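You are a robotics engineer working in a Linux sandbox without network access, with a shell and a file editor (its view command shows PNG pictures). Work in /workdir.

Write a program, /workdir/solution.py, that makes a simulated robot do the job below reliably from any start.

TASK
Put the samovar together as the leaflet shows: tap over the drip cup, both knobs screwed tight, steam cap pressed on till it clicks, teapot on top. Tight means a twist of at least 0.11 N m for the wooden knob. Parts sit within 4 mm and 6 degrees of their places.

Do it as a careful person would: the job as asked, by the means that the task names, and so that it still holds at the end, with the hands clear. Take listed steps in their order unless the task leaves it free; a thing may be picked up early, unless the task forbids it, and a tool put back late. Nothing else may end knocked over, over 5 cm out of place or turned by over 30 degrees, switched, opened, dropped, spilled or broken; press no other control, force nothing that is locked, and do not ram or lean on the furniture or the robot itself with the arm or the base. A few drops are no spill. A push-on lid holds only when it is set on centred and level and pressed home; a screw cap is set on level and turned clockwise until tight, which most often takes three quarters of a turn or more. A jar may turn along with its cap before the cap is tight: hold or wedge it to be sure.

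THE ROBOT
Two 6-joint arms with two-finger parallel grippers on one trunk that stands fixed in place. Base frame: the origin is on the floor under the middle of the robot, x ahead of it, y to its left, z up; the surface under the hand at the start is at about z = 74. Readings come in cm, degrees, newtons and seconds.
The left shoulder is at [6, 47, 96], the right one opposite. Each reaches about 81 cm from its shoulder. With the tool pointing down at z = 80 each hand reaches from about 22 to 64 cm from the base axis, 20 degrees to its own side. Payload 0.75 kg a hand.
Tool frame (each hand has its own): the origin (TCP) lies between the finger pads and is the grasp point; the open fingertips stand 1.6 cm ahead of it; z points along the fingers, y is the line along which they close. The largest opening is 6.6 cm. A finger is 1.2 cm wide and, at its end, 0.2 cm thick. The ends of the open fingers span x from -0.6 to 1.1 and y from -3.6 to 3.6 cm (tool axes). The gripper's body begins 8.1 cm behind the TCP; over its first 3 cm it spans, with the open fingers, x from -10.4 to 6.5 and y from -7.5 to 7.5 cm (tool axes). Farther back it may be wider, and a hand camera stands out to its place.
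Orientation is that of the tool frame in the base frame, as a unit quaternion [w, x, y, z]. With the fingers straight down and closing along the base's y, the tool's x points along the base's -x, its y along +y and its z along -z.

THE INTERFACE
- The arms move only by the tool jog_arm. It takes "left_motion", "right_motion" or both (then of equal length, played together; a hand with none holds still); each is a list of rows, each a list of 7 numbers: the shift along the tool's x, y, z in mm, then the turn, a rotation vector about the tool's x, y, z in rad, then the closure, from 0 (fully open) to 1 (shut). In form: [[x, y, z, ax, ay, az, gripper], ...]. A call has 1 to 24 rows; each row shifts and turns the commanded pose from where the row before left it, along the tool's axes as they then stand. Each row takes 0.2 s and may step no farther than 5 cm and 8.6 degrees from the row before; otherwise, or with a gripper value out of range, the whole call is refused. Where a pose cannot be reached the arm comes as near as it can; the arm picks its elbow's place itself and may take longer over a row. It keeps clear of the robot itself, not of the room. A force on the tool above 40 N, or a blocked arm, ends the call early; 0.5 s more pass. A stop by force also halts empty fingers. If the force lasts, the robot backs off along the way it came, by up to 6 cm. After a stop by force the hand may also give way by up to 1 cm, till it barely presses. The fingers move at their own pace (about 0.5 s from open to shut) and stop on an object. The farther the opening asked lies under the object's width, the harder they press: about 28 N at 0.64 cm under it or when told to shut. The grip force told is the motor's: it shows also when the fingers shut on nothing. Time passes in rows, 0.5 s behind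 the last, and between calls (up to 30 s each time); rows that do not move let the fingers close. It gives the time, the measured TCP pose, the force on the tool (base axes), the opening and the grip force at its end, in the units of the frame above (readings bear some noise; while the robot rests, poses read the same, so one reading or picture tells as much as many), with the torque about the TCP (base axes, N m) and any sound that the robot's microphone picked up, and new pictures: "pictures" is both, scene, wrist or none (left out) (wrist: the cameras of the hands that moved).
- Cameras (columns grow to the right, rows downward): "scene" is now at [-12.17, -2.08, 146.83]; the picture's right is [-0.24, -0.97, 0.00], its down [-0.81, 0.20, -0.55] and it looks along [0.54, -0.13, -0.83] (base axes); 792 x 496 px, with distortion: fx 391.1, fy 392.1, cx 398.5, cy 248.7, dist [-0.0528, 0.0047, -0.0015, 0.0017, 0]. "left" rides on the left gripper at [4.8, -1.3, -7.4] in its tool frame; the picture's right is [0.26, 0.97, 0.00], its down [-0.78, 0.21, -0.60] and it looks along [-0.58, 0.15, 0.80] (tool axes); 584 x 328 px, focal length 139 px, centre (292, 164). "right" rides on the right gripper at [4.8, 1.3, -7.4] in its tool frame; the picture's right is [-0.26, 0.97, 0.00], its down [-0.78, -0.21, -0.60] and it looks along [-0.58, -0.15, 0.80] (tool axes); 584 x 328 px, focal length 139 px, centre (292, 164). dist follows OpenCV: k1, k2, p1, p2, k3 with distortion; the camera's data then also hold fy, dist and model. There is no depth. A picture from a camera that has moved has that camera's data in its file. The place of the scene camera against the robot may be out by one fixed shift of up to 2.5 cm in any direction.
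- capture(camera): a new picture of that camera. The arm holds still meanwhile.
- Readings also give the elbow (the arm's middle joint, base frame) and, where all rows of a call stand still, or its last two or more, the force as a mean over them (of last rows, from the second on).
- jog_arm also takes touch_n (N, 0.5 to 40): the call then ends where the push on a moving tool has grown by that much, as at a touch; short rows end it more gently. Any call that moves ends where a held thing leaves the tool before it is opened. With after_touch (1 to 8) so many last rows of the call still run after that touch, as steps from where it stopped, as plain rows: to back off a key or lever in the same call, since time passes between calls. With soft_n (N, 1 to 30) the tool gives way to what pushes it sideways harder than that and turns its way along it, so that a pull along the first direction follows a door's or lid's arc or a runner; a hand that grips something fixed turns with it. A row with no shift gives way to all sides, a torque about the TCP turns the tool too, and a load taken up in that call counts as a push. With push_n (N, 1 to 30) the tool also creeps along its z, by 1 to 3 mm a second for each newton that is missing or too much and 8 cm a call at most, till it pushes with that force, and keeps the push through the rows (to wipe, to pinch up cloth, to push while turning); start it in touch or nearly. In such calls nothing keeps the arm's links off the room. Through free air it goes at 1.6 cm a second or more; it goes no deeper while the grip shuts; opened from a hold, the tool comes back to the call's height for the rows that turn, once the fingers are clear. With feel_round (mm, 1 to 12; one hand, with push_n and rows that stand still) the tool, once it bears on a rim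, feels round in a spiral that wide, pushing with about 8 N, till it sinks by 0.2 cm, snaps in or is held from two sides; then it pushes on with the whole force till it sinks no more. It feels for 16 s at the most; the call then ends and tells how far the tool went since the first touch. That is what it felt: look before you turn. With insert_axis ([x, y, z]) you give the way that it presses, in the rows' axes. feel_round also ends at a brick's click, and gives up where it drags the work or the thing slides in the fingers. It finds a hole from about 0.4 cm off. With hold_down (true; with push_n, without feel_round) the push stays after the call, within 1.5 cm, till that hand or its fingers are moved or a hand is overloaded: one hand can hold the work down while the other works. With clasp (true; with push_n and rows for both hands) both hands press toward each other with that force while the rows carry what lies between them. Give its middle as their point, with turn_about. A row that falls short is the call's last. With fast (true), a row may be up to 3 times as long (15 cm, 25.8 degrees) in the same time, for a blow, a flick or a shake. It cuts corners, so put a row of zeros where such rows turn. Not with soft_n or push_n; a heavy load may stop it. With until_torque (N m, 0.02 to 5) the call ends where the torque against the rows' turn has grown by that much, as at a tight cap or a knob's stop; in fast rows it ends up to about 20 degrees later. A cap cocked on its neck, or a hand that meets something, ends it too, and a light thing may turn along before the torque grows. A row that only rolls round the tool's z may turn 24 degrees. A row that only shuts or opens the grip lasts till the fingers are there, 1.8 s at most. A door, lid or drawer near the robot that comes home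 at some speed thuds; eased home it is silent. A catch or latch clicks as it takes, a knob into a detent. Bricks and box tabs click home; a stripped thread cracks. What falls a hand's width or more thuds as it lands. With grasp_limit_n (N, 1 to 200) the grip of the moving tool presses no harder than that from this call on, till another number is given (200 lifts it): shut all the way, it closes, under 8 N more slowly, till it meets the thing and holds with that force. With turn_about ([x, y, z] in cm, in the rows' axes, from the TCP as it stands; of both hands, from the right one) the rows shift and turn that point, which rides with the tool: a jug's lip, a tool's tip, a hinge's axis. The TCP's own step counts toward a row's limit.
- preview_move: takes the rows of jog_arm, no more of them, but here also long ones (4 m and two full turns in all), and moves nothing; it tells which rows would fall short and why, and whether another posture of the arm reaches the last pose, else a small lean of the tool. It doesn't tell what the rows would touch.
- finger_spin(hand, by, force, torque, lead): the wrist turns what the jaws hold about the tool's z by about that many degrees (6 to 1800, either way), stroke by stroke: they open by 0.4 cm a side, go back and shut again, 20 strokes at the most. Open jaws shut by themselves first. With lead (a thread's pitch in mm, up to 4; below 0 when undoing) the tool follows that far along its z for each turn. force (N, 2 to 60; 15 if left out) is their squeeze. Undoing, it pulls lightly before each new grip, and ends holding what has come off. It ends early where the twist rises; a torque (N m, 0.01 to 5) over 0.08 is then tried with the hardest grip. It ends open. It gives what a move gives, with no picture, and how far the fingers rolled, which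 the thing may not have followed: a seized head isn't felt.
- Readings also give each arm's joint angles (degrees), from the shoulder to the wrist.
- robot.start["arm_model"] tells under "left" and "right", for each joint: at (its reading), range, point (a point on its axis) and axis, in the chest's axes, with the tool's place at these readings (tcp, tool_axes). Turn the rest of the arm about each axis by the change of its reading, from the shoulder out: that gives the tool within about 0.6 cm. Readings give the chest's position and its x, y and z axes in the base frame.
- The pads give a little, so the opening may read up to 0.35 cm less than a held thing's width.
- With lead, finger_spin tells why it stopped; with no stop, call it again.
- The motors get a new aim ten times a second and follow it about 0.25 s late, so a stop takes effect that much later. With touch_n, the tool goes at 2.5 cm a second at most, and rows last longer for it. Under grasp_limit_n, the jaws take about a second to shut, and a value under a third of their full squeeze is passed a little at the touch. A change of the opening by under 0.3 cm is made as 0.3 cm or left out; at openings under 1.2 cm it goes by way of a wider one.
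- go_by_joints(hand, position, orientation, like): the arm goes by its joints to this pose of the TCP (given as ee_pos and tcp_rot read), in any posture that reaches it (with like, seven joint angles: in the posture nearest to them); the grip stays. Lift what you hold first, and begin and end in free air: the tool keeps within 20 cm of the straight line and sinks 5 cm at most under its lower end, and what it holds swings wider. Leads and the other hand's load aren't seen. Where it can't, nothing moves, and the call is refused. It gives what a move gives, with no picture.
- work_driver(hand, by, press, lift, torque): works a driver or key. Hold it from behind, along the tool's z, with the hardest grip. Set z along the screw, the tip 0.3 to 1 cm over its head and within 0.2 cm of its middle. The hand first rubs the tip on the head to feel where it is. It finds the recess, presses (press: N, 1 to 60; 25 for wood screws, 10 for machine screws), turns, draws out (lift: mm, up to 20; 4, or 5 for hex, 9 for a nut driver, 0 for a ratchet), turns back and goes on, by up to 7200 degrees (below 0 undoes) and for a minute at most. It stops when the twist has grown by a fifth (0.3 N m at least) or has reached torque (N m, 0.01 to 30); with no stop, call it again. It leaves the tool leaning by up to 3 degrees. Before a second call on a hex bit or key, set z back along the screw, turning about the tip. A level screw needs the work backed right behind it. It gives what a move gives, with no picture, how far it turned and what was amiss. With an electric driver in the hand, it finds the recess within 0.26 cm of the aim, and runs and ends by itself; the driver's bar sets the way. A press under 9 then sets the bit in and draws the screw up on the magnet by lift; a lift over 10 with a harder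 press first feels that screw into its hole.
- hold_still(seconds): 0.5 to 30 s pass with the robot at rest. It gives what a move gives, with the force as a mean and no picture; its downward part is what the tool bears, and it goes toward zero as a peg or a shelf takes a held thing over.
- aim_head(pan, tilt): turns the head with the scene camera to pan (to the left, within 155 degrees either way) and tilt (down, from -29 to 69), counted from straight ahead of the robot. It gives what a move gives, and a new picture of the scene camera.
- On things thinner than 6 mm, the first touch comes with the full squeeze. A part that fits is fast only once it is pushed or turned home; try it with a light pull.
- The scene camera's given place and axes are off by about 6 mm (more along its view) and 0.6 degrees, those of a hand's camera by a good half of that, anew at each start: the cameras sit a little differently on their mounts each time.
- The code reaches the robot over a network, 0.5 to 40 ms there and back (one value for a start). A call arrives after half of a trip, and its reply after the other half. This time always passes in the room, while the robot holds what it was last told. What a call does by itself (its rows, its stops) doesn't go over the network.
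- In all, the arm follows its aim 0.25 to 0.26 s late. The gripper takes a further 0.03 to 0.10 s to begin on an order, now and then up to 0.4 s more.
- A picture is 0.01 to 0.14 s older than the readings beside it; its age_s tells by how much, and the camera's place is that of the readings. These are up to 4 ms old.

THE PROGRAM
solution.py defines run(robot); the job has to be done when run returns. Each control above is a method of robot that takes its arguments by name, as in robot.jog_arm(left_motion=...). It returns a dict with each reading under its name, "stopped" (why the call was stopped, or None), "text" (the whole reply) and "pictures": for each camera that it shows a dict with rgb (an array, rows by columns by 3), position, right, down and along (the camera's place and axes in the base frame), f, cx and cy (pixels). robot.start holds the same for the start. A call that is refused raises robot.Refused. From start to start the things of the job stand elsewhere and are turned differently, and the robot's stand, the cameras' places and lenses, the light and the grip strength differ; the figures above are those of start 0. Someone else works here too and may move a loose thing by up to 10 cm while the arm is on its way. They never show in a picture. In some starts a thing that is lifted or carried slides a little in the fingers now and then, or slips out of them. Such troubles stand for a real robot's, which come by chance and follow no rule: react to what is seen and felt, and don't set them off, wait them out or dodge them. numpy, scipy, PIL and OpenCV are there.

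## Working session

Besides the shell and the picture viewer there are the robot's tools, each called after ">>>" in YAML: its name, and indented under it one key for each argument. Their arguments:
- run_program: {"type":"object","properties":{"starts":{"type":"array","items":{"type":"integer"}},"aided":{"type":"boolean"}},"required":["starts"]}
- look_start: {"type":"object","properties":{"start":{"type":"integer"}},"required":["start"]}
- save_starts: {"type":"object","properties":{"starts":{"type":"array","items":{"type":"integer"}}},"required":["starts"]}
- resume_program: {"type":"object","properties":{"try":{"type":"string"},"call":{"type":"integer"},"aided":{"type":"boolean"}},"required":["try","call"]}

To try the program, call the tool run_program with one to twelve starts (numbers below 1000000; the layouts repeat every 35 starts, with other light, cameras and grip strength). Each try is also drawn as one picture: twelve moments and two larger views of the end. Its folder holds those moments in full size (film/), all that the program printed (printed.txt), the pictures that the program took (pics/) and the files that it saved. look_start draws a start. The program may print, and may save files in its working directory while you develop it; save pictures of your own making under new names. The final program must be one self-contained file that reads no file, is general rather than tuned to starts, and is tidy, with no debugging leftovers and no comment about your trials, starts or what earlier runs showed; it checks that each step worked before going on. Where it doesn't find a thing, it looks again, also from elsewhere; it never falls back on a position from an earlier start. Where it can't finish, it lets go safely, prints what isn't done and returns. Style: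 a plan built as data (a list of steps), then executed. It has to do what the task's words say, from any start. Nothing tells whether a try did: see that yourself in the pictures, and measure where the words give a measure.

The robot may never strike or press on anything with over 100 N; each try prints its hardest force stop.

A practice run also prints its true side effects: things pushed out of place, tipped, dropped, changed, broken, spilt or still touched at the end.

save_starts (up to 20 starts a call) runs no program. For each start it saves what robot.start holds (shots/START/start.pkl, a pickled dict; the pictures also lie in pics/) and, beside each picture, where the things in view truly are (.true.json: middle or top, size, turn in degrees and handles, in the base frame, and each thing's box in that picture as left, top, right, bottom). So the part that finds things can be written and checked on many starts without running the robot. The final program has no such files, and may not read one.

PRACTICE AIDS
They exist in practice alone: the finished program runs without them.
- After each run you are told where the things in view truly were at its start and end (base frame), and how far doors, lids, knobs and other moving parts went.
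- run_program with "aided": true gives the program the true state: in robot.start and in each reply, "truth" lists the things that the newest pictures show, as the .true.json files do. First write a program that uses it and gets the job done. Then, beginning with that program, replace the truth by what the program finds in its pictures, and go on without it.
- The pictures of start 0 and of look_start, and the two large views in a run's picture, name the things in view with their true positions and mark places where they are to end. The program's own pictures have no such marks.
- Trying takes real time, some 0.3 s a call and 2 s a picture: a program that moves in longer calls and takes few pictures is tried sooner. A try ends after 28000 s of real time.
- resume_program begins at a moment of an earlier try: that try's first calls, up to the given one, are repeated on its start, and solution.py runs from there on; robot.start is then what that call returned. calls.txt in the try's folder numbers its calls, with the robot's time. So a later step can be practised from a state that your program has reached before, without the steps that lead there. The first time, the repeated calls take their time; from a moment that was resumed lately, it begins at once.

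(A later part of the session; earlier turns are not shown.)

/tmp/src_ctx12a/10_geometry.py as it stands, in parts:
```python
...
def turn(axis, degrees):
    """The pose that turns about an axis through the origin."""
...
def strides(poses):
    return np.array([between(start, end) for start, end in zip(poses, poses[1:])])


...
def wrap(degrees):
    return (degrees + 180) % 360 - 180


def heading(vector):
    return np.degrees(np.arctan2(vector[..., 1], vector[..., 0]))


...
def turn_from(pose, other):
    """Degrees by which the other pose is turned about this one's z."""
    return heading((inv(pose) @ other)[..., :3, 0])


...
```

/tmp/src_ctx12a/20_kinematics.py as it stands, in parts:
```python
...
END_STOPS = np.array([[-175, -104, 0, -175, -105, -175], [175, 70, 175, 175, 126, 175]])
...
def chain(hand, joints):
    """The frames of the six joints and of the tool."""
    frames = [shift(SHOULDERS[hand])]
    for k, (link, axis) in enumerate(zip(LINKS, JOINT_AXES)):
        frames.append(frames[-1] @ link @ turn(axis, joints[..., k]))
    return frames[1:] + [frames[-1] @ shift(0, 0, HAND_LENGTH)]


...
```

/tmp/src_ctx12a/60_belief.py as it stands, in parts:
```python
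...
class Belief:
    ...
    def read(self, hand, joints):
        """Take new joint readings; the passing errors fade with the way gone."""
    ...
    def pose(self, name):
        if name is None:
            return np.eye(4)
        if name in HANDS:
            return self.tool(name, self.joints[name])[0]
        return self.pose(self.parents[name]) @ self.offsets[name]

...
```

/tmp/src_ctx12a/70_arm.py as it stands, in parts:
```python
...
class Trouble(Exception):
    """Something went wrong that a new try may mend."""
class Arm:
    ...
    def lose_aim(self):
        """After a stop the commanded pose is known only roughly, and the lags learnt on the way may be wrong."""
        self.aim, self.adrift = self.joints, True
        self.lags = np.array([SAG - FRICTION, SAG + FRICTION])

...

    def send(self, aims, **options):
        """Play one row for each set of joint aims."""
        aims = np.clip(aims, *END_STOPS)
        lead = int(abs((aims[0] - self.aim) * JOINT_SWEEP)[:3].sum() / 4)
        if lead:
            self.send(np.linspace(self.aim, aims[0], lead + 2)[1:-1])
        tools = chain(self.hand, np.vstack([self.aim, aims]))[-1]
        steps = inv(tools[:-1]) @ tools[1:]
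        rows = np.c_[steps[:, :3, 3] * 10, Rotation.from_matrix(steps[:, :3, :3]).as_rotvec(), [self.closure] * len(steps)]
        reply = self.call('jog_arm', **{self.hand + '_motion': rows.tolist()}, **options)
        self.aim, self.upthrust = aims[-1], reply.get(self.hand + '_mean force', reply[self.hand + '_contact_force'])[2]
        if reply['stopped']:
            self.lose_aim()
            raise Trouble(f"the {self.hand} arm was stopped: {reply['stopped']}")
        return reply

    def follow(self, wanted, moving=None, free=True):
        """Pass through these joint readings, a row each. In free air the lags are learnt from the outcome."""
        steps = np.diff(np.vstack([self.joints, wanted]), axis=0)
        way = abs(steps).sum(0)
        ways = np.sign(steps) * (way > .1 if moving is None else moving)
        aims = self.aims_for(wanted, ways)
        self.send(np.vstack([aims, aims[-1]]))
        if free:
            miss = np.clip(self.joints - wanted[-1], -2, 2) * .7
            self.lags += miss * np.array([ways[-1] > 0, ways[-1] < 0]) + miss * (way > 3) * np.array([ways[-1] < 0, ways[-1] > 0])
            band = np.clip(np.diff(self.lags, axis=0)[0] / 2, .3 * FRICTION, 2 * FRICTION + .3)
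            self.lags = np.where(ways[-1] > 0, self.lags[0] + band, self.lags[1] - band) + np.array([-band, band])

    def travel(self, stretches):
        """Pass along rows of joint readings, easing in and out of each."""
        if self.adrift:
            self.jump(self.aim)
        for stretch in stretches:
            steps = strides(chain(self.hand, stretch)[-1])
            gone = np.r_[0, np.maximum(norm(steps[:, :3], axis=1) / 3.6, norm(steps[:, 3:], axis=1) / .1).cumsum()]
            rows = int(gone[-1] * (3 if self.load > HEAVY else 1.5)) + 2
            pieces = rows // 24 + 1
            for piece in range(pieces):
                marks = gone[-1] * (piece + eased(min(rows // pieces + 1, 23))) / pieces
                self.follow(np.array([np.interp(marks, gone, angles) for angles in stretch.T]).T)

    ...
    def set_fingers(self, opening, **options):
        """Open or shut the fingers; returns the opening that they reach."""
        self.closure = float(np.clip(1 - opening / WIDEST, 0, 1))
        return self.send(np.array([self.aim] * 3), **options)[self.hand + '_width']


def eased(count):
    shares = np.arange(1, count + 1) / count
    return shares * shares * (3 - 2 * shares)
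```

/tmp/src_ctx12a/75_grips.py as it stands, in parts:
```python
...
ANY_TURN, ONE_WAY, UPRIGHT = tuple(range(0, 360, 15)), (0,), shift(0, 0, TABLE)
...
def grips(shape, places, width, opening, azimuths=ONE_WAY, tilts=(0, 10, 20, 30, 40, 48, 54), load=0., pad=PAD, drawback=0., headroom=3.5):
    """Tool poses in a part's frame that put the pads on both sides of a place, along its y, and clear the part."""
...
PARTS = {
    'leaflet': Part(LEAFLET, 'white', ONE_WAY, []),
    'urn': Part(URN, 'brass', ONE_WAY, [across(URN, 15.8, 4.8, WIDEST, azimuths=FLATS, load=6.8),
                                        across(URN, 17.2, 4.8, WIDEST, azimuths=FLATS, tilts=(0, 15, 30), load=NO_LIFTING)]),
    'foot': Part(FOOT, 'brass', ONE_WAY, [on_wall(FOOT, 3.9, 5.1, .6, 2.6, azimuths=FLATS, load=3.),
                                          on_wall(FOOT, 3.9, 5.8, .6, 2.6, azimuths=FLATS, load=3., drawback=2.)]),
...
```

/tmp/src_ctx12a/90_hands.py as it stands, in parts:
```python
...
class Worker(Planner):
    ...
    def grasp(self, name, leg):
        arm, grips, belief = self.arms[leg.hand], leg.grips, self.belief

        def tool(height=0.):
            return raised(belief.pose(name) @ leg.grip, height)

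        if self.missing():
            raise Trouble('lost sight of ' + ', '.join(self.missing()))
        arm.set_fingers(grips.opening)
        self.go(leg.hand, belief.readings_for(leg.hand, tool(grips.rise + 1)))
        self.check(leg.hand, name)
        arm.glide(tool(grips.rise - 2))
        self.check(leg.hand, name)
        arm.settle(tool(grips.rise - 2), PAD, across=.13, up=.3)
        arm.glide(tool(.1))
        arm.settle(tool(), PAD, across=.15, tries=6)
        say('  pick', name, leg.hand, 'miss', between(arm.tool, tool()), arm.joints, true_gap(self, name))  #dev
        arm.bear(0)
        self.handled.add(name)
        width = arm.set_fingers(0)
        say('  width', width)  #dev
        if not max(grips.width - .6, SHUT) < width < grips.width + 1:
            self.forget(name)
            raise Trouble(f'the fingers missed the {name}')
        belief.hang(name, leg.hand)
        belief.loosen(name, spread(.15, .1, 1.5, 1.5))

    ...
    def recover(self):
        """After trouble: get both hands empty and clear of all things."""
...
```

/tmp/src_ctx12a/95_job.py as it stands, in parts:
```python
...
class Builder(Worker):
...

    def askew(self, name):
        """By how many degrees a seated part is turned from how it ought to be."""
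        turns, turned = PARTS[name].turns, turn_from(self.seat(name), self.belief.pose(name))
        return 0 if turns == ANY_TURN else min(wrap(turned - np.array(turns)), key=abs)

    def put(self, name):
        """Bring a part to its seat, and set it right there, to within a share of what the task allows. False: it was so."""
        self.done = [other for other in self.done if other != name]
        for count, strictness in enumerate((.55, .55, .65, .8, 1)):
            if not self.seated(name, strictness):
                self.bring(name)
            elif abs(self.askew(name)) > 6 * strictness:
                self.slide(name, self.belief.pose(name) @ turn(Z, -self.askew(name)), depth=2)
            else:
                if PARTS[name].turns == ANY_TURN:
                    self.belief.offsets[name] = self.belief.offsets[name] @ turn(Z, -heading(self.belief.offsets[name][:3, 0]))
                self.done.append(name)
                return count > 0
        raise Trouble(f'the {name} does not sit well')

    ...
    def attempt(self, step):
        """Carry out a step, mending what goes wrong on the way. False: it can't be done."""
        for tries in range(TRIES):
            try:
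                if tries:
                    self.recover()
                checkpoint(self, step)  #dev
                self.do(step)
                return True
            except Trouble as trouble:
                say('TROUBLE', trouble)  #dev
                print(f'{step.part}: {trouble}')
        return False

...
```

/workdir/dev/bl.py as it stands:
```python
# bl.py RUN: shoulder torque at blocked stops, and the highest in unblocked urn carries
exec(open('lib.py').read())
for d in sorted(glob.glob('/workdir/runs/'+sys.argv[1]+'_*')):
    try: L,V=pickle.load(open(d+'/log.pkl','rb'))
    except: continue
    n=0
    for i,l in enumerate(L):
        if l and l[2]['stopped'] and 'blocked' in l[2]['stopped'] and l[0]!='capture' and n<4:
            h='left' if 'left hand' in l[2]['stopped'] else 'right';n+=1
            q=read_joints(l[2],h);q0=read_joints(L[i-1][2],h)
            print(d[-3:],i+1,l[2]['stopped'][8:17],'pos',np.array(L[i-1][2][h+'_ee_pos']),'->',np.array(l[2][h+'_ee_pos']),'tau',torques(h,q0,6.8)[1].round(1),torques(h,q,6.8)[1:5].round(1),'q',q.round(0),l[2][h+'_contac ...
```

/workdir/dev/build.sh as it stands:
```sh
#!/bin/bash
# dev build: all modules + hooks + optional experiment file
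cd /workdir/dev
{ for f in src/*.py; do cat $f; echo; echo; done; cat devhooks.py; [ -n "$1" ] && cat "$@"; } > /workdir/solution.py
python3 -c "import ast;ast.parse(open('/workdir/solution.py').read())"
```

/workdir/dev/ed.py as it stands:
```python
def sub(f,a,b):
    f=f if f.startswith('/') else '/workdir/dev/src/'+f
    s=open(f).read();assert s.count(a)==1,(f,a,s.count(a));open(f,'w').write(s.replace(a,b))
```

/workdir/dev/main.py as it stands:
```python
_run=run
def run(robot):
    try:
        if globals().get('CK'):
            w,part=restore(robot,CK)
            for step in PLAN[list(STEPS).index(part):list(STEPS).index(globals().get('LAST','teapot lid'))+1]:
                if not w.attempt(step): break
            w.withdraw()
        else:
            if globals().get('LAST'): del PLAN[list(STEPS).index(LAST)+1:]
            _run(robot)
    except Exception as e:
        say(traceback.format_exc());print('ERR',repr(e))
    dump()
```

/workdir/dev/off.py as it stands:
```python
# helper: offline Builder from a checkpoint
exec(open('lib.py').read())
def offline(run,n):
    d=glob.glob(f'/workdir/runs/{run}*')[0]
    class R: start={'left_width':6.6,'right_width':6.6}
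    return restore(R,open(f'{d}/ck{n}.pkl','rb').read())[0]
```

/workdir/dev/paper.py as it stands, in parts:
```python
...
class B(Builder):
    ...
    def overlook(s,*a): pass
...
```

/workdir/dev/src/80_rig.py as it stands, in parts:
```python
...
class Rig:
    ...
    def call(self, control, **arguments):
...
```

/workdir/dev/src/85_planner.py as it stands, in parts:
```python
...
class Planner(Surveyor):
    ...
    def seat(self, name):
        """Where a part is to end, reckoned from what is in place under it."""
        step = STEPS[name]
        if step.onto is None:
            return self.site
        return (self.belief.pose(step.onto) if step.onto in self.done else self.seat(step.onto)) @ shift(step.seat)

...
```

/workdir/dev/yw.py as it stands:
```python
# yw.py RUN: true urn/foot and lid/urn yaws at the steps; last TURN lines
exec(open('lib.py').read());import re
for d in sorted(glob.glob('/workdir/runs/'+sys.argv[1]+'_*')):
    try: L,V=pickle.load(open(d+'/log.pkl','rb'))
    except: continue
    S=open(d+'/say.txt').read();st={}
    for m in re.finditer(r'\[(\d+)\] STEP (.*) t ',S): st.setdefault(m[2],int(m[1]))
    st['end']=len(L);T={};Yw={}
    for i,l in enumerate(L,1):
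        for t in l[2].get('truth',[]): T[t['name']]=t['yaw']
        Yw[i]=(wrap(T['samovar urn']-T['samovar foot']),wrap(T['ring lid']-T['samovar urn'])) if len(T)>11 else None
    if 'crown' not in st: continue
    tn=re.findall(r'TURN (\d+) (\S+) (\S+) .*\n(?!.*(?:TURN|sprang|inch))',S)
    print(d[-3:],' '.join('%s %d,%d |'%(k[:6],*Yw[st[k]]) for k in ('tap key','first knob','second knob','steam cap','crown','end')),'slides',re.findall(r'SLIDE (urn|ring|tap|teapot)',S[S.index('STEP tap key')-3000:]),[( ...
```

```bash
cd /workdir/dev; cat > e_.py <<'E'
from ed import sub
sub('95_job.py','''    def askew(self, name):
        """By how many degrees a seated part is turned from how it ought to be."""
        turns, turned = PARTS[name].turns, turn_from(self.seat(name), self.belief.pose(name))
        return 0 if turns == ANY_TURN else min(wrap(turned - np.array(turns)), key=abs)
''','''    def turned(self, name):
        """A part's turn against the samovar, whose heading lies between those of its foot and its urn."""
        part, urn = (turn_from(self.belief.pose('foot'), self.belief.pose(each)) for each in (name, 'urn'))
        return part - .67 * urn * ('urn' in self.done)

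    def askew(self, name):
        """By how many degrees a seated part is turned from how it ought to be."""
        turns = PARTS[name].turns
        return 0 if turns == ANY_TURN else min(wrap(self.turned(name) - np.array(turns)), key=abs)
''')
sub('95_job.py','turn(Z, -heading(self.belief.offsets[name][:3, 0]))','turn(Z, -self.turned(name))')
sub('95_job.py','(.55, .55, .65, .8, 1)','(.5, .5, .65, .8, 1)')
sub('95_job.py','''                    self.recover()
                checkpoint''','''                    self.recover()
                if tries % 3 == 2:
                    self.overlook()
                checkpoint''')
s=open('src/70_arm.py').read();a=s.index('    def send(');b=s.index('    def follow(')
sub('70_arm.py',s[a:b],'''    def send(self, aims, **options):
        """Play one row for each set of joint aims, or several where that is too far for one."""
        aims = np.vstack([self.aim, np.clip(aims, *END_STOPS)])
        counts = 1 + (row_counts(self.hand, aims) / 1.2 * np.diff(aims, axis=0)[:, :5].any(1)).astype(int)
        aims = np.vstack([np.linspace(start, end, count + 1)[1:] for start, end, count in zip(aims, aims[1:], counts)])
        for piece in np.array_split(aims, np.ceil(len(aims) / 24)):
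            tools = chain(self.hand, np.vstack([self.aim, piece]))[-1]
            steps = inv(tools[:-1]) @ tools[1:]
            rows = np.c_[steps[:, :3, 3] * 10, Rotation.from_matrix(steps[:, :3, :3]).as_rotvec(), [self.closure] * len(steps)]
            reply = self.call('jog_arm', **{self.hand + '_motion': rows.tolist()}, **options)
            self.aim, self.upthrust = piece[-1], reply.get(self.hand + '_mean force', reply[self.hand + '_contact_force'])[2]
            if reply['stopped']:
                self.lose_aim()
                raise Trouble(f"the {self.hand} arm was stopped: {reply['stopped']}")
        return reply

''')
sub('70_arm.py','''            steps = strides(chain(self.hand, stretch)[-1])
            gone = np.r_[0, np.maximum(norm(steps[:, :3], axis=1) / 3.6, norm(steps[:, 3:], axis=1) / .1).cumsum()]
''','''            gone = np.r_[0, row_counts(self.hand, stretch).cumsum()]
''')
sub('70_arm.py','''def eased(count):''','''def row_counts(hand, joints):
    """How many rows it takes at a good pace from each set of joint angles to the next."""
    steps = strides(chain(hand, joints)[-1])
    return np.maximum(norm(steps[:, :3], axis=1) / 3.6, norm(steps[:, 3:], axis=1) / .1)


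def eased(count):''')
sub('90_hands.py','''        self.handled.add(name)
        width =''','''        self.handled.add(name)
        arm.set_fingers(max(grips.width, 1.3))
        width =''')
E
python3 e_.py; cat paper.py; bash p2.sh
```

```text
exec(open('lib.py').read())
import time
def say(*a): pass
def checkpoint(*a): pass
class Fake:
    def __init__(s,n): s.start=pickle.load(open(f'/workdir/shots/{n}/start.pkl','rb'))
class B(Builder):
    def carry(s,name,leg):
        s.log.append(f"{name[-4:] if 'lid' not in name else name[0]+'lid'}{leg.hand[0].upper()}{'' if leg.final else '~'}")
        s.belief.enter(name,inv(s.belief.pose(STEPS[name].onto))@leg.goal if leg.final else leg.goal,np.eye(6)*1e-6,STEPS[name].onto if leg.final else None)
        if leg.final:
            s.fastened.append(name)
            if PARTS[name].turns==ANY_TURN: s.belief.offsets[name]=shift(STEPS[name].seat)
    def drag(s,name,leg): s.log.append(f'slide-{name}');s.belief.enter(name,leg.goal,np.eye(6)*1e-6)
    def park(s,h): pass
    def look(s,*a): pass
    def overlook(s,*a): pass
import json
for n in map(int,sys.argv[1:]):
    t0=time.time();w=B(Fake(n));w.log=[];k=0;T={}
    for f in sorted(glob.glob(f'/workdir/shots/{n}/pics/*.true.json')):
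        d=json.load(open(f));d=d if isinstance(d,list) else next(v for v in d.values() if isinstance(v,list))
        for t in d: T[t['name']+str(t['centre'])]=t
    for t in T.values():
        m=TN.get(t['name'])
        if m=='knob': m=('first knob','second knob')[k];k+=1
        if m: w.belief.enter(m,tpose(t),np.eye(6)*1e-6);w.known.append(m)
        elif t['name']=='leaflet': w.belief.enter('leaflet',shift(t['centre'][:2],74)@turn(Z,t['yaw']),np.eye(6)*1e-6);w.known.append('leaflet')
    if w.missing(): print(n,'missing',w.missing());continue
    x=w.belief.pose('key block')[0,3]-11;w.table=np.array([[x,-62],[90,-62],[90,62],[x,62]],float)
    try:
        for st in PLAN: w.do(st)
        print(n,'OK',len(w.log),*[l for l in w.log if '~' in l or 'slide' in l],f'{time.time()-t0:.0f}s',flush=True)
    except Trouble as e: print(n,'FAIL',e,*w.log,flush=True)
0 OK 18 knobR~ knobR~ knobL~ knobL~ slide-foot slide-urn urnL~ 25s
3 OK 19  keyL~ knobL~ knobL~ knobL~ knobL~  capL~ slide-foot slide-urn 29s
6 OK 15  keyL~ knobL~ knobL~ slide-foot 22s
9 OK 18 urnL~ knobL~ knobR~ knobL~  capR~ tlidR~ slide-foot 24s
12 OK 17 urnL~ knobR~ knobR~ knobL~  capL~ slide-foot 25s
15 OK 16 knobL~ knobL~ knobR~  capR~ slide-foot 27s
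18 OK 18  keyL~ knobR~ knobR~ knobL~ slide-foot knobL~ slide-urn 26s
21 OK 16  panL~ knobL~ knobL~ knobL~ slide-foot 28s
24 OK 16 knobL~ knobL~ knobL~  capL~ slide-foot 31s
27 OK 17  panL~ knobL~ knobL~ knobL~ knobL~ slide-foot 26s
30 OK 15 knobR~ knobR~ knobL~ slide-foot 19s
33 OK 20  panL~ rlidR~ knobL~ knobL~ knobL~ slide-foot knobL~ knobL~ slide-urn 24s
==> /tmp/e0 <==

==> /tmp/e1 <==
first knob {' True': 34} over,detour,lean,cpu,margin mean [ 2.9  1.2  0.   0.2 11.2] max [12.   2.   0.1  0.4] 2.0
second knob {' True': 30, 'e way': 1} over,detour,lean,cpu,margin mean [ 2.8  1.4  0.   0.2 12.9] max [7.6 3.7 0.2 0.7] 4.0
ash pan {' True': 15} over,detour,lean,cpu,margin mean [ 3.5  1.3  0.   0.1 12.4] max [6.  2.  0.4 0.2] 6.0
grate {' True': 12} over,detour,lean,cpu,margin mean [ 3.   1.3  0.1  0.1 11.6] max [3.  1.5 0.2 0.1] 4.0
urn {' True': 15} over,detour,lean,cpu,margin mean [ 2.6  1.2  0.2  0.3 14.3] max [3.1 1.6 0.9 0.5] 8.0
tap key {' True': 15} over,detour,lean,cpu,margin mean [2.  1.2 0.  0.2 7.1] max [12.1  2.3  0.2  0.3] 0.0
ring lid {' True': 12, 'False': 1} over,detour,lean,cpu,margin mean [ 3.3  1.3  2.8  0.4 13.8] max [ 6.3  1.9 35.1  0.8] 8.0
steam cap {' True': 15, 'False': 1, 'e way': 1} over,detour,lean,cpu,margin mean [4.3 1.4 2.3 0.3 9.5] max [26.   2.9 33.6  0.7] 3.0
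crown {' True': 12} over,detour,lean,cpu,margin mean [ 2.6  1.2  0.   0.3 12.2] max [3.  1.2 0.1 0.4] 6.0
teapot {' True': 12} over,detour,lean,cpu,margin mean [ 2.4  1.3  0.2  0.4 10.8] max [3.1 1.3 0.4 0.6] 8.0
teapot lid {' True': 12, 'False': 1} over,detour,lean,cpu,margin mean [2.6 1.4 3.  0.3 8.8] max [ 6.   1.7 35.7  1.2] 4.0
```

```bash
cd /workdir/dev; echo > last.py; ./build.sh main.py last.py
```

```text
(no output)
```

>>> run_program:
  starts: [171,176,181,183,192,193,194,177,182,184,185,186]
  aided: true

```text
start 171: the program ran to its end; ended at 1246 s after 438 calls; force stops 0; side effects: sam lid is still touched; picture: runs/036_start171/film.png
truly, at the start (base frame, cm): samovar foot middle [71.2, 16.1, 77.1], turned 85.0 degrees; ash pan middle [50.0, 13.5, 75.0], turned 149.0 degrees; iron grate middle [32.2, -5.9, 75.4], turned 81.0 degrees; samovar urn middle [49.9, 41.6, 82.9], turned -176.0 degrees; ring lid middle [51.0, -4.7, 75.7], turned -90.0 degrees; samovar crown middle [55.9, -20.9, 76.2], turned -71.0 degrees; small teapot middle [31.8, -17.2, 77.9], turned -172.0 degrees; small teapot lid middle [31.6, 2.8, 75.6], turned 82.0 degrees; tap key middle [43.5, 57.9, 77.1], turned 8.0 degrees; wooden knob middle [25.8, 22.4, 75.2], turned -176.0 degrees; wooden knob middle [31.3, 12.8, 75.2], turned 161.0 degrees; steam cap middle [45.1, 22.9, 75.0], turned 94.0 degrees; key block middle [30.0, 51.0, 75.1], turned -90.0 degrees; leaflet middle [74.8, -15.0, 87.3], turned -90.0 degrees
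truly, at the end (base frame, cm): samovar foot middle [71.2, 16.1, 77.1], turned 85.0 degrees; ash pan middle [57.1, 54.8, 75.0], turned 59.0 degrees; iron grate middle [32.2, -5.9, 75.4], turned 81.0 degrees; samovar urn middle [49.9, 41.6, 82.9], turned -176.0 degrees; ring lid middle [26.1, -47.8, 107.8], turned -135.0 degrees; samovar crown middle [55.9, -20.9, 76.2], turned -71.0 degrees; small teapot middle [31.8, -17.2, 77.9], turned -172.0 degrees; small teapot lid middle [31.6, 2.8, 75.6], turned 82.0 degrees; tap key middle [43.5, 57.9, 77.1], turned 8.0 degrees; wooden knob middle [25.8, 22.4, 75.2], turned -176.0 degrees; wooden knob middle [31.3, 12.8, 75.2], turned 161.0 degrees; steam cap middle [45.1, 22.9, 75.0], turned 94.0 degrees; key block middle [30.0, 51.0, 75.1], turned -90.0 degrees
foot: the right arm was stopped: stopped in row 3 (right hand): the held thing left the tool; the commanded pose is now the measured one
foot: the right arm was stopped: stopped in row 3 (right hand): the held thing left the tool; the commanded pose is now the measured one
foot: not found: ring lid
foot: not found: ring lid
foot: not found: ring lid
foot: not found: ring lid
foot: not found: ring lid
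foot: not found: ring lid
foot: not found: ring lid
foot: not found: ring lid
Not done: foot, ash pan, grate, urn, tap key, ring lid, first knob, second knob, steam cap, crown, teapot, teapot lid

start 176: the program ran to its end; ended at 611 s after 330 calls; force stops 0; side effects: none; picture: runs/036_start176/film.png
truly, at the start (base frame, cm): samovar foot middle [56.6, 9.0, 77.1], turned -105.0 degrees; ash pan middle [46.3, -10.1, 75.0], turned -101.0 degrees; iron grate middle [37.5, -10.1, 75.4], turned 163.0 degrees; samovar urn middle [55.9, 36.1, 82.9], turned 89.0 degrees; ring lid middle [60.8, -11.8, 75.7], turned -173.0 degrees; samovar crown middle [65.1, -36.5, 76.2], turned -162.0 degrees; small teapot middle [43.6, -43.7, 77.9], turned -88.0 degrees; small teapot lid middle [46.1, -27.1, 75.6], turned -70.0 degrees; tap key middle [39.6, 45.5, 77.1], turned -66.0 degrees; wooden knob middle [35.0, 14.5, 75.2], turned -108.0 degrees; wooden knob middle [35.7, 51.8, 75.2], turned -8.0 degrees; steam cap middle [56.1, -23.7, 75.0], turned -2.0 degrees; key block middle [40.0, 41.0, 75.1], turned -90.0 degrees
truly, at the end (base frame, cm): samovar foot middle [33.3, 1.5, 77.1], turned -90.0 degrees; samovar urn middle [35.5, 1.4, 88.3], turned -91.0 degrees; ring lid middle [60.8, -11.8, 75.7], turned -173.0 degrees; samovar crown middle [65.1, -36.5, 76.2], turned -162.0 degrees; small teapot middle [43.6, -43.7, 77.9], turned -88.0 degrees; small teapot lid middle [46.1, -27.1, 75.6], turned -70.0 degrees; tap key middle [39.6, 45.5, 77.1], turned -66.0 degrees; wooden knob middle [55.2, -40.9, 75.8], turned -89.0 degrees; wooden knob middle [45.1, 54.8, 75.8], turned 82.0 degrees; steam cap middle [56.1, -23.7, 75.0], turned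 -2.0 degrees; key block middle [40.0, 41.0, 75.1], turned -90.0 degrees
tap key: the tap key does not show where it was
tap key: the tap key does not show where it was
tap key: the tap key does not show where it was
tap key: the tap key does not show where it was
tap key: the tap key does not show where it was
tap key: the tap key does not show where it was
tap key: the tap key does not show where it was
tap key: the tap key does not show where it was
tap key: the tap key does not show where it was
tap key: the tap key does not show where it was
Not done: tap key, ring lid, first knob, second knob, steam cap, crown, teapot, teapot lid

start 181: the program ran to its end; ended at 1009 s after 611 calls; force stops 0; side effects: sam lid is still touched; picture: runs/036_start181/film.png
truly, at the start (base frame, cm): samovar foot middle [49.4, 4.0, 77.1], turned -103.0 degrees; ash pan middle [38.9, -8.9, 75.0], turned 88.0 degrees; iron grate middle [40.8, -18.3, 75.4], turned -151.0 degrees; samovar urn middle [58.8, 33.2, 82.9], turned 123.0 degrees; ring lid middle [60.4, -18.4, 75.7], turned -103.0 degrees; samovar crown middle [62.2, -36.6, 76.2], turned -98.0 degrees; small teapot middle [47.0, -47.4, 77.9], turned -55.0 degrees; small teapot lid middle [37.8, -29.5, 75.6], turned 24.0 degrees; tap key middle [31.2, 5.4, 77.1], turned 154.0 degrees; wooden knob middle [32.9, 0.4, 75.2], turned 20.0 degrees; wooden knob middle [35.1, 25.1, 75.2], turned -35.0 degrees; steam cap middle [32.2, -14.3, 75.0], turned -27.0 degrees; key block middle [35.0, 36.0, 75.1], turned -90.0 degrees
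truly, at the end (base frame, cm): samovar foot middle [30.3, 6.2, 77.1], turned -118.0 degrees; samovar urn middle [32.3, 5.3, 88.3], turned -119.0 degrees; ring lid middle [25.8, 46.8, 106.4], turned -166.0 degrees; samovar crown middle [62.2, -36.6, 76.2], turned -98.0 degrees; small teapot middle [47.0, -47.4, 77.9], turned -55.0 degrees; small teapot lid middle [37.8, -29.5, 75.6], turned 24.0 degrees; tap key middle [24.9, 9.3, 86.7], turned 62.0 degrees; wooden knob middle [19.8, 45.3, 107.5], turned -139.0 degrees; wooden knob middle [51.3, 51.6, 75.8], turned 123.0 degrees; steam cap middle [32.2, -14.3, 75.0], turned -27.0 degrees; key block middle [35.0, 36.0, 75.1], turned -90.0 degrees
first knob: the left arm was stopped: stopped in row 3 (left hand): the held thing left the tool; the commanded pose is now the measured one
first knob: the left arm was stopped: stopped in row 3 (left hand): the held thing left the tool; the commanded pose is now the measured one
second knob: the second knob does not show where it was
second knob: the second knob does not show where it was
second knob: the second knob does not show where it was
second knob: the second knob does not show where it was
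second knob: the second knob does not show where it was
second knob: the second knob does not show where it was
second knob: the second knob does not show where it was
second knob: the second knob does not show where it was
second knob: the second knob does not show where it was
second knob: the second knob does not show where it was
Not done: second knob, steam cap, crown, teapot, teapot lid

start 183: the program ran to its end; ended at 2051 s after 925 calls; force stops 0; side effects: sam lid is still touched; picture: runs/036_start183/film.png
truly, at the start (base frame, cm): samovar foot middle [64.0, 14.4, 77.1], turned 123.0 degrees; ash pan middle [38.7, -34.0, 75.0], turned 58.0 degrees; iron grate middle [43.0, 3.8, 75.4], turned 151.0 degrees; samovar urn middle [69.0, 45.3, 82.9], turned -163.0 degrees; ring lid middle [67.5, -12.2, 75.7], turned 94.0 degrees; samovar crown middle [61.7, -38.5, 76.2], turned 4.0 degrees; small teapot middle [48.7, -38.9, 77.9], turned -90.0 degrees; small teapot lid middle [43.9, -11.9, 75.6], turned 16.0 degrees; tap key middle [49.6, 50.0, 77.1], turned -4.0 degrees; wooden knob middle [32.9, -12.7, 75.2], turned -60.0 degrees; wooden knob middle [42.4, 28.3, 75.2], turned 92.0 degrees; steam cap middle [40.2, -4.5, 75.0], turned 54.0 degrees; key block middle [40.0, 41.0, 75.1], turned -90.0 degrees
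truly, at the end (base frame, cm): samovar foot middle [44.5, 9.5, 77.1], turned 93.0 degrees; samovar urn middle [42.2, 9.4, 88.3], turned 93.0 degrees; ring lid middle [25.7, -47.1, 107.5], turned 50.0 degrees; samovar crown middle [61.7, -38.5, 76.2], turned 4.0 degrees; small teapot middle [48.7, -38.9, 77.9], turned -90.0 degrees; small teapot lid middle [43.9, -11.9, 75.6], turned 16.0 degrees; tap key middle [50.6, 9.9, 86.7], turned 92.0 degrees; wooden knob middle [50.1, 27.7, 75.8], turned -100.0 degrees; wooden knob middle [52.9, 20.6, 75.8], turned -174.0 degrees; steam cap middle [60.5, 24.2, 75.0], turned 101.0 degrees; key block middle [40.0, 41.0, 75.1], turned -90.0 degrees
ring lid: the right arm was stopped: stopped in row 3 (right hand): the held thing left the tool; the commanded pose is now the measured one
ring lid: lost sight of ring lid
ring lid: not found: ring lid
ring lid: not found: ring lid
ring lid: not found: ring lid
ring lid: not found: ring lid
ring lid: not found: ring lid
ring lid: not found: ring lid
ring lid: not found: ring lid
ring lid: not found: ring lid
Not done: ring lid, first knob, second knob, steam cap, crown, teapot, teapot lid

start 192: the program ran to its end; ended at 1472 s after 963 calls; force stops 0; side effects: none; picture: runs/036_start192/film.png
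truly, at the start (base frame, cm): samovar foot middle [48.9, 4.4, 77.1], turned -82.0 degrees; ash pan middle [40.9, -8.9, 75.0], turned -88.0 degrees; iron grate middle [32.6, -17.2, 75.4], turned 85.0 degrees; samovar urn middle [55.2, 35.1, 82.9], turned 87.0 degrees; ring lid middle [56.2, -17.5, 75.7], turned 118.0 degrees; samovar crown middle [53.5, -43.1, 76.2], turned -68.0 degrees; small teapot middle [37.5, -47.6, 77.9], turned -104.0 degrees; small teapot lid middle [36.8, -27.7, 75.6], turned 87.0 degrees; tap key middle [39.7, 33.3, 77.1], turned 73.0 degrees; wooden knob middle [31.7, 8.7, 75.2], turned -126.0 degrees; wooden knob middle [29.2, -9.4, 75.2], turned -120.0 degrees; steam cap middle [51.0, -32.5, 75.0], turned 111.0 degrees; key block middle [35.0, 36.0, 75.1], turned -90.0 degrees
truly, at the end (base frame, cm): samovar foot middle [30.0, 0.2, 77.1], turned -82.0 degrees; samovar urn middle [32.1, 0.4, 88.3], turned -82.0 degrees; ring lid middle [35.8, 1.1, 93.5], turned -86.0 degrees; samovar crown middle [35.7, 0.9, 97.4], turned -102.0 degrees; small teapot middle [35.9, 1.0, 102.3], turned -84.0 degrees; small teapot lid middle [36.0, 1.1, 107.2], turned 4.0 degrees; tap key middle [23.8, -0.7, 86.7], turned 100.0 degrees; wooden knob middle [35.4, 7.3, 94.6], turned -113.0 degrees; wooden knob middle [36.2, -5.1, 94.6], turned 93.0 degrees; steam cap middle [30.0, 0.7, 93.9], turned 65.0 degrees; key block middle [35.0, 36.0, 75.1], turned -90.0 degrees
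foot: lost sight of crown
steam cap: the steam cap does not click
steam cap: the steam cap does not click
steam cap: the steam cap does not click
The samovar is put together.

start 193: the program ran to its end; ended at 2101 s after 1411 calls; force stops 0; side effects: none; picture: runs/036_start193/film.png
truly, at the start (base frame, cm): samovar foot middle [43.6, -3.2, 77.1], turned -86.0 degrees; ash pan middle [37.1, -16.1, 75.0], turned -86.0 degrees; iron grate middle [33.7, -25.3, 75.4], turned -96.0 degrees; samovar urn middle [58.6, 23.1, 82.9], turned -76.0 degrees; ring lid middle [52.9, -23.7, 75.7], turned 58.0 degrees; samovar crown middle [57.1, -49.2, 76.2], turned 19.0 degrees; small teapot middle [36.5, -45.6, 77.9], turned -137.0 degrees; small teapot lid middle [24.7, -26.3, 75.6], turned 157.0 degrees; tap key middle [21.6, 12.3, 77.1], turned -61.0 degrees; wooden knob middle [38.7, 33.4, 75.2], turned 100.0 degrees; wooden knob middle [27.3, -14.7, 75.2], turned 94.0 degrees; steam cap middle [31.6, -32.9, 75.0], turned -116.0 degrees; key block middle [30.0, 31.0, 75.1], turned -90.0 degrees
truly, at the end (base frame, cm): samovar foot middle [31.9, 0.1, 77.1], turned -87.0 degrees; samovar urn middle [34.1, 0.7, 88.3], turned -92.0 degrees; ring lid middle [38.0, 0.6, 93.5], turned -90.0 degrees; samovar crown middle [37.8, 0.6, 97.4], turned 18.0 degrees; small teapot middle [57.5, -7.1, 78.2], turned -125.0 degrees; small teapot lid middle [24.7, -26.3, 75.6], turned 157.0 degrees; tap key middle [25.7, 0.9, 86.7], turned 88.0 degrees; wooden knob middle [38.1, 6.8, 94.6], turned -105.0 degrees; wooden knob middle [38.0, -5.6, 94.6], turned -93.0 degrees; steam cap middle [32.2, 0.6, 93.9], turned 88.0 degrees; key block middle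 [30.0, 31.0, 75.1], turned -90.0 degrees
first knob: the right arm was stopped: stopped in row 6 (right hand): the held thing left the tool; the commanded pose is now the measured one
first knob: the first knob has moved
steam cap: the steam cap does not click
teapot: the right arm was stopped: stopped in row 3 (right hand): the held thing left the tool; the commanded pose is now the measured one
teapot: the teapot does not show where it was
teapot: the teapot has moved
teapot: the teapot does not show where it was
teapot: the teapot has moved
teapot: the teapot does not show where it was
teapot: the teapot has moved
teapot: the teapot does not show where it was
teapot: the teapot has moved
teapot: the teapot does not show where it was
Not done: teapot, teapot lid

start 194: the program ran to its end; ended at 1157 s after 714 calls; force stops 0; side effects: sam lid on the floor; sam knob0 on the floor; picture: runs/036_start194/film.png
truly, at the start (base frame, cm): samovar foot middle [53.3, 12.2, 77.1], turned -85.0 degrees; ash pan middle [35.5, 3.3, 75.0], turned -70.0 degrees; iron grate middle [39.7, -7.3, 75.4], turned -92.0 degrees; samovar urn middle [57.6, 38.2, 82.9], turned 158.0 degrees; ring lid middle [57.5, -9.1, 75.7], turned -180.0 degrees; samovar crown middle [61.5, -27.6, 76.2], turned 67.0 degrees; small teapot middle [44.5, -28.2, 77.9], turned -46.0 degrees; small teapot lid middle [30.3, -26.4, 75.6], turned -104.0 degrees; tap key middle [35.1, 30.1, 77.1], turned 48.0 degrees; wooden knob middle [32.1, -15.4, 75.2], turned 168.0 degrees; wooden knob middle [38.3, 37.3, 75.2], turned -75.0 degrees; steam cap middle [45.2, -15.0, 75.0], turned -37.0 degrees; key block middle [35.0, 46.0, 75.1], turned -90.0 degrees
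truly, at the end (base frame, cm): samovar foot middle [30.9, 10.3, 77.1], turned -130.0 degrees; samovar urn middle [32.6, 8.8, 88.3], turned -131.0 degrees; ring lid middle [17.8, 55.1, 1.7], turned -43.0 degrees; samovar crown middle [61.5, -27.6, 76.2], turned 67.0 degrees; small teapot middle [44.5, -28.2, 77.9], turned -46.0 degrees; small teapot lid middle [30.3, -26.4, 75.6], turned -104.0 degrees; tap key middle [26.2, 14.3, 86.7], turned 50.0 degrees; wooden knob middle [22.3, 50.9, 2.8], turned -100.0 degrees; wooden knob middle [42.0, 56.5, 75.8], turned 117.0 degrees; steam cap middle [45.2, -15.0, 75.0], turned -37.0 degrees; key block middle [35.0, 46.0, 75.1], turned -90.0 degrees
first knob: the left arm was stopped: stopped in row 1 (left hand): the held thing left the tool; the commanded pose is now the measured one
first knob: the left arm was stopped: stopped in row 3 (left hand): the held thing left the tool; the commanded pose is now the measured one
first knob: the fingers missed the ring lid
first knob: the fingers missed the ring lid
first knob: the fingers missed the ring lid
first knob: the fingers missed the ring lid
first knob: the fingers missed the ring lid
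first knob: the fingers missed the ring lid
first knob: the fingers missed the ring lid
first knob: the fingers missed the ring lid
Not done: ring lid, second knob, steam cap, crown, teapot, teapot lid

start 177: the program ran to its end; ended at 1317 s after 871 calls; force stops 0; side effects: none; picture: runs/036_start177/film.png
truly, at the start (base frame, cm): samovar foot middle [49.6, -2.6, 77.1], turned -88.0 degrees; ash pan middle [32.8, -11.9, 75.0], turned 178.0 degrees; iron grate middle [36.8, -23.7, 75.4], turned -104.0 degrees; samovar urn middle [50.0, 19.9, 82.9], turned -12.0 degrees; ring lid middle [50.8, -21.3, 75.7], turned -88.0 degrees; samovar crown middle [54.7, -38.9, 76.2], turned -33.0 degrees; small teapot middle [33.4, -41.8, 77.9], turned -105.0 degrees; small teapot lid middle [25.4, -24.1, 75.6], turned 157.0 degrees; tap key middle [29.8, 22.7, 77.1], turned 121.0 degrees; wooden knob middle [22.4, -5.9, 75.2], turned -169.0 degrees; wooden knob middle [30.1, 10.4, 75.2], turned 43.0 degrees; steam cap middle [24.3, -13.5, 75.0], turned 35.0 degrees; key block middle [30.0, 31.0, 75.1], turned -90.0 degrees; leaflet middle [75.0, -32.7, 87.3], turned -91.0 degrees
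truly, at the end (base frame, cm): samovar foot middle [30.9, 0.5, 77.1], turned -87.0 degrees; ash pan middle [36.7, 0.6, 77.2], turned 30.0 degrees; iron grate middle [36.7, 0.7, 79.8], turned 168.0 degrees; samovar urn middle [33.1, 0.6, 88.3], turned -87.0 degrees; ring lid middle [36.8, 1.0, 93.5], turned -86.0 degrees; samovar crown middle [36.9, 0.8, 97.4], turned -17.0 degrees; small teapot middle [37.0, 0.9, 102.3], turned -87.0 degrees; small teapot lid middle [37.0, 0.9, 107.2], turned 71.0 degrees; tap key middle [24.6, 0.2, 86.7], turned 94.0 degrees; wooden knob middle [37.3, -5.2, 94.6], turned -141.0 degrees; wooden knob middle [36.4, 7.2, 94.6], turned -101.0 degrees; steam cap middle [31.0, 0.6, 93.9], turned 38.0 degrees; key block middle [30.0, 31.0, 75.1], turned -90.0 degrees
The samovar is put together.

start 182: the program ran to its end; ended at 1308 s after 835 calls; force stops 0; side effects: none; picture: runs/036_start182/film.png
truly, at the start (base frame, cm): samovar foot middle [41.2, 2.4, 77.1], turned -82.0 degrees; ash pan middle [62.0, 2.9, 75.0], turned 79.0 degrees; iron grate middle [36.2, -19.1, 75.4], turned 154.0 degrees; samovar urn middle [50.9, 27.4, 82.9], turned -176.0 degrees; ring lid middle [52.4, -17.2, 75.7], turned -104.0 degrees; samovar crown middle [51.2, -36.5, 76.2], turned -123.0 degrees; small teapot middle [36.3, -41.7, 77.9], turned 112.0 degrees; small teapot lid middle [30.5, -28.4, 75.6], turned 5.0 degrees; tap key middle [42.5, 46.3, 77.1], turned -52.0 degrees; wooden knob middle [28.2, 26.7, 75.2], turned 52.0 degrees; wooden knob middle [33.8, -10.9, 75.2], turned 12.0 degrees; steam cap middle [29.9, 21.0, 75.0], turned 130.0 degrees; key block middle [30.0, 36.0, 75.1], turned -90.0 degrees
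truly, at the end (base frame, cm): samovar foot middle [30.4, 1.1, 77.1], turned -81.0 degrees; iron grate middle [36.1, 1.8, 79.8], turned -79.0 degrees; samovar urn middle [25.6, 8.9, 83.5], turned -127.0 degrees; ring lid middle [25.3, 14.6, 86.2], turned -130.0 degrees; samovar crown middle [23.5, 19.3, 78.3], turned -96.0 degrees; small teapot middle [71.1, -4.0, 78.2], turned -143.0 degrees; small teapot lid middle [30.5, -28.4, 75.6], turned 5.0 degrees; tap key middle [20.0, 4.3, 78.6], turned -135.0 degrees; wooden knob middle [27.2, 18.5, 81.7], turned -138.0 degrees; wooden knob middle [22.1, 12.5, 91.3], turned -141.0 degrees; steam cap middle [21.0, 12.7, 82.8], turned -146.0 degrees; key block middle [30.0, 36.0, 75.1], turned -90.0 degrees
teapot: the right arm was stopped: stopped in row 3 (right hand): the held thing left the tool; the commanded pose is now the measured one
teapot: the teapot does not show where it was
teapot: no way leads the teapot to its seat
teapot: no way leads the teapot to its seat
teapot: no way leads the teapot to its seat
teapot: no way leads the teapot to its seat
teapot: no way leads the teapot to its seat
teapot: no way leads the teapot to its seat
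teapot: no way leads the teapot to its seat
teapot: no way leads the teapot to its seat
Not done: teapot, teapot lid

start 184: the program ran to its end; ended at 276 s after 153 calls; force stops 0; side effects: none; picture: runs/036_start184/film.png
truly, at the start (base frame, cm): samovar foot middle [57.5, 12.1, 77.1], turned -89.0 degrees; ash pan middle [40.0, -26.8, 75.0], turned -159.0 degrees; iron grate middle [39.5, -13.5, 75.4], turned -15.0 degrees; samovar urn middle [59.3, 36.2, 82.9], turned 104.0 degrees; ring lid middle [59.9, -11.5, 75.7], turned -167.0 degrees; samovar crown middle [57.3, -29.5, 76.2], turned -125.0 degrees; small teapot middle [37.0, -36.5, 77.9], turned 179.0 degrees; small teapot lid middle [36.6, -3.2, 75.6], turned 154.0 degrees; tap key middle [34.5, 31.7, 77.1], turned -30.0 degrees; wooden knob middle [40.8, 19.5, 75.2], turned 20.0 degrees; wooden knob middle [38.4, 54.3, 75.2], turned 77.0 degrees; steam cap middle [29.5, -9.5, 75.0], turned 27.0 degrees; key block middle [35.0, 41.0, 75.1], turned -90.0 degrees
truly, at the end (base frame, cm): samovar foot middle [57.5, 12.1, 77.1], turned -89.0 degrees; ash pan middle [40.0, -26.8, 75.0], turned -159.0 degrees; iron grate middle [39.5, -13.5, 75.4], turned -15.0 degrees; samovar urn middle [51.4, 43.6, 82.9], turned 57.0 degrees; ring lid middle [59.9, -11.5, 75.7], turned -167.0 degrees; samovar crown middle [57.3, -29.5, 76.2], turned -125.0 degrees; small teapot middle [37.0, -36.5, 77.9], turned 179.0 degrees; small teapot lid middle [36.6, -3.2, 75.6], turned 154.0 degrees; tap key middle [34.5, 31.7, 77.1], turned -30.0 degrees; wooden knob middle [34.5, 8.0, 75.2], turned -128.0 degrees; wooden knob middle [38.4, 54.3, 75.2], turned 77.0 degrees; steam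 cap middle [29.5, -9.5, 75.0], turned 27.0 degrees; key block middle [35.0, 41.0, 75.1], turned -90.0 degrees
foot: lost sight of urn
foot: the fingers missed the first knob
foot: the first knob does not show where it was
foot: the first knob does not show where it was
foot: a move was refused: row 8 steps farther than a row can; nothing moved
foot: a move was refused: row 8 steps farther than a row can; nothing moved
foot: a move was refused: row 8 steps farther than a row can; nothing moved
foot: a move was refused: row 8 steps farther than a row can; nothing moved
foot: a move was refused: row 8 steps farther than a row can; nothing moved
foot: a move was refused: row 8 steps farther than a row can; nothing moved
withdrawing: a move was refused: row 8 steps farther than a row can; nothing moved
withdrawing: a move was refused: row 8 steps farther than a row can; nothing moved
withdrawing: a move was refused: row 8 steps farther than a row can; nothing moved
withdrawing: a move was refused: row 8 steps farther than a row can; nothing moved
withdrawing: a move was refused: row 8 steps farther than a row can; nothing moved
withdrawing: a move was refused: row 8 steps farther than a row can; nothing moved
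withdrawing: a move was refused: row 8 steps farther than a row can; nothing moved
withdrawing: a move was refused: row 8 steps farther than a row can; nothing moved
withdrawing: a move was refused: row 8 steps farther than a row can; nothing moved
withdrawing: a move was refused: row 8 steps farther than a row can; nothing moved
Not done: foot, ash pan, grate, urn, tap key, ring lid, first knob, second knob, steam cap, crown, teapot, teapot lid

start 185: the program ran to its end; ended at 1341 s after 848 calls; force stops 0; side effects: sam key block was pushed out of place; picture: runs/036_start185/film.png
truly, at the start (base frame, cm): samovar foot middle [46.8, 6.3, 77.1], turned -96.0 degrees; ash pan middle [26.1, -5.5, 75.0], turned 49.0 degrees; iron grate middle [35.8, -12.2, 75.4], turned 115.0 degrees; samovar urn middle [53.6, 34.0, 82.9], turned -76.0 degrees; ring lid middle [51.6, -13.8, 75.7], turned -91.0 degrees; samovar crown middle [54.7, -31.4, 76.2], turned 55.0 degrees; small teapot middle [32.6, -37.3, 77.9], turned 156.0 degrees; small teapot lid middle [29.7, -21.5, 75.6], turned -82.0 degrees; tap key middle [32.7, 48.9, 77.1], turned -77.0 degrees; wooden knob middle [30.6, 21.9, 75.2], turned -174.0 degrees; wooden knob middle [26.9, 8.8, 75.2], turned -147.0 degrees; steam cap middle [27.4, -13.5, 75.0], turned 129.0 degrees; key block middle [30.0, 41.0, 75.1], turned -90.0 degrees
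truly, at the end (base frame, cm): samovar foot middle [30.5, 2.0, 77.1], turned -97.0 degrees; samovar urn middle [32.7, 1.9, 88.3], turned -99.0 degrees; ring lid middle [26.1, 46.0, 75.7], turned -38.0 degrees; samovar crown middle [54.7, -31.4, 76.2], turned 55.0 degrees; small teapot middle [32.6, -37.3, 77.9], turned 156.0 degrees; small teapot lid middle [29.7, -21.5, 75.6], turned -82.0 degrees; tap key middle [24.4, 3.2, 86.7], turned -98.0 degrees; wooden knob middle [21.2, 49.8, 76.8], turned -61.0 degrees; wooden knob middle [31.0, 42.2, 76.8], turned -25.0 degrees; steam cap middle [27.4, -13.5, 75.0], turned 129.0 degrees; key block middle [35.7, 40.8, 75.1], turned -94.0 degrees
foot: the first knob has moved
grate: the grate does not show where it was
first knob: the right arm was stopped: stopped in row 12 (right hand): the held thing left the tool; the commanded pose is now the measured one
second knob: the left arm was stopped: stopped in row 3 (left hand): the held thing left the tool; the commanded pose is now the measured one
second knob: the left arm was stopped: stopped in row 3 (left hand): the held thing left the tool; the commanded pose is now the measured one
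second knob: the fingers missed the ring lid
second knob: the fingers missed the ring lid
second knob: the fingers missed the ring lid
second knob: the fingers missed the ring lid
second knob: the fingers missed the ring lid
second knob: the fingers missed the ring lid
second knob: the fingers missed the ring lid
second knob: the fingers missed the ring lid
Not done: ring lid, steam cap, crown, teapot, teapot lid

start 186: the program ran to its end; ended at 1442 s after 920 calls; force stops 0; side effects: sam lid is still touched; picture: runs/036_start186/film.png
truly, at the start (base frame, cm): samovar foot middle [43.1, -4.0, 77.1], turned -90.0 degrees; ash pan middle [60.7, 1.1, 75.0], turned -16.0 degrees; iron grate middle [36.1, -17.9, 75.4], turned 61.0 degrees; samovar urn middle [54.8, 29.7, 82.9], turned 114.0 degrees; ring lid middle [51.7, -24.7, 75.7], turned 12.0 degrees; samovar crown middle [52.0, -42.2, 76.2], turned -165.0 degrees; small teapot middle [37.5, -52.6, 77.9], turned -65.0 degrees; small teapot lid middle [35.1, -36.6, 75.6], turned -37.0 degrees; tap key middle [30.2, 43.2, 77.1], turned 80.0 degrees; wooden knob middle [30.7, 16.2, 75.2], turned -51.0 degrees; wooden knob middle [25.9, -10.2, 75.2], turned 145.0 degrees; steam cap middle [51.5, 6.6, 75.0], turned 15.0 degrees; key block middle [30.0, 31.0, 75.1], turned -90.0 degrees
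truly, at the end (base frame, cm): samovar foot middle [31.7, 0.2, 77.1], turned -91.0 degrees; samovar urn middle [34.0, 0.3, 88.3], turned -92.0 degrees; ring lid middle [26.0, -46.7, 107.5], turned -163.0 degrees; samovar crown middle [52.0, -42.2, 76.2], turned -165.0 degrees; small teapot middle [37.5, -52.6, 77.9], turned -65.0 degrees; small teapot lid middle [35.1, -36.6, 75.6], turned -37.0 degrees; tap key middle [25.5, 0.6, 86.7], turned -87.0 degrees; wooden knob middle [32.0, -45.0, 106.6], turned 176.0 degrees; wooden knob middle [20.7, -48.4, 110.6], turned 10.0 degrees; steam cap middle [51.5, 6.6, 75.0], turned 15.0 degrees; key block middle [30.0, 31.0, 75.1], turned -90.0 degrees
tap key: the left arm was stopped: stopped in row 8 (left hand): the held thing left the tool; the commanded pose is now the measured one
second knob: the right arm was stopped: stopped in row 3 (right hand): the held thing left the tool; the commanded pose is now the measured one
second knob: the fingers missed the ring lid
second knob: the fingers missed the ring lid
second knob: the fingers missed the ring lid
second knob: the fingers missed the ring lid
second knob: the fingers missed the ring lid
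second knob: the fingers missed the ring lid
second knob: the fingers missed the ring lid
second knob: the fingers missed the ring lid
second knob: the fingers missed the ring lid
Not done: ring lid, steam cap, crown, teapot, teapot lid
```

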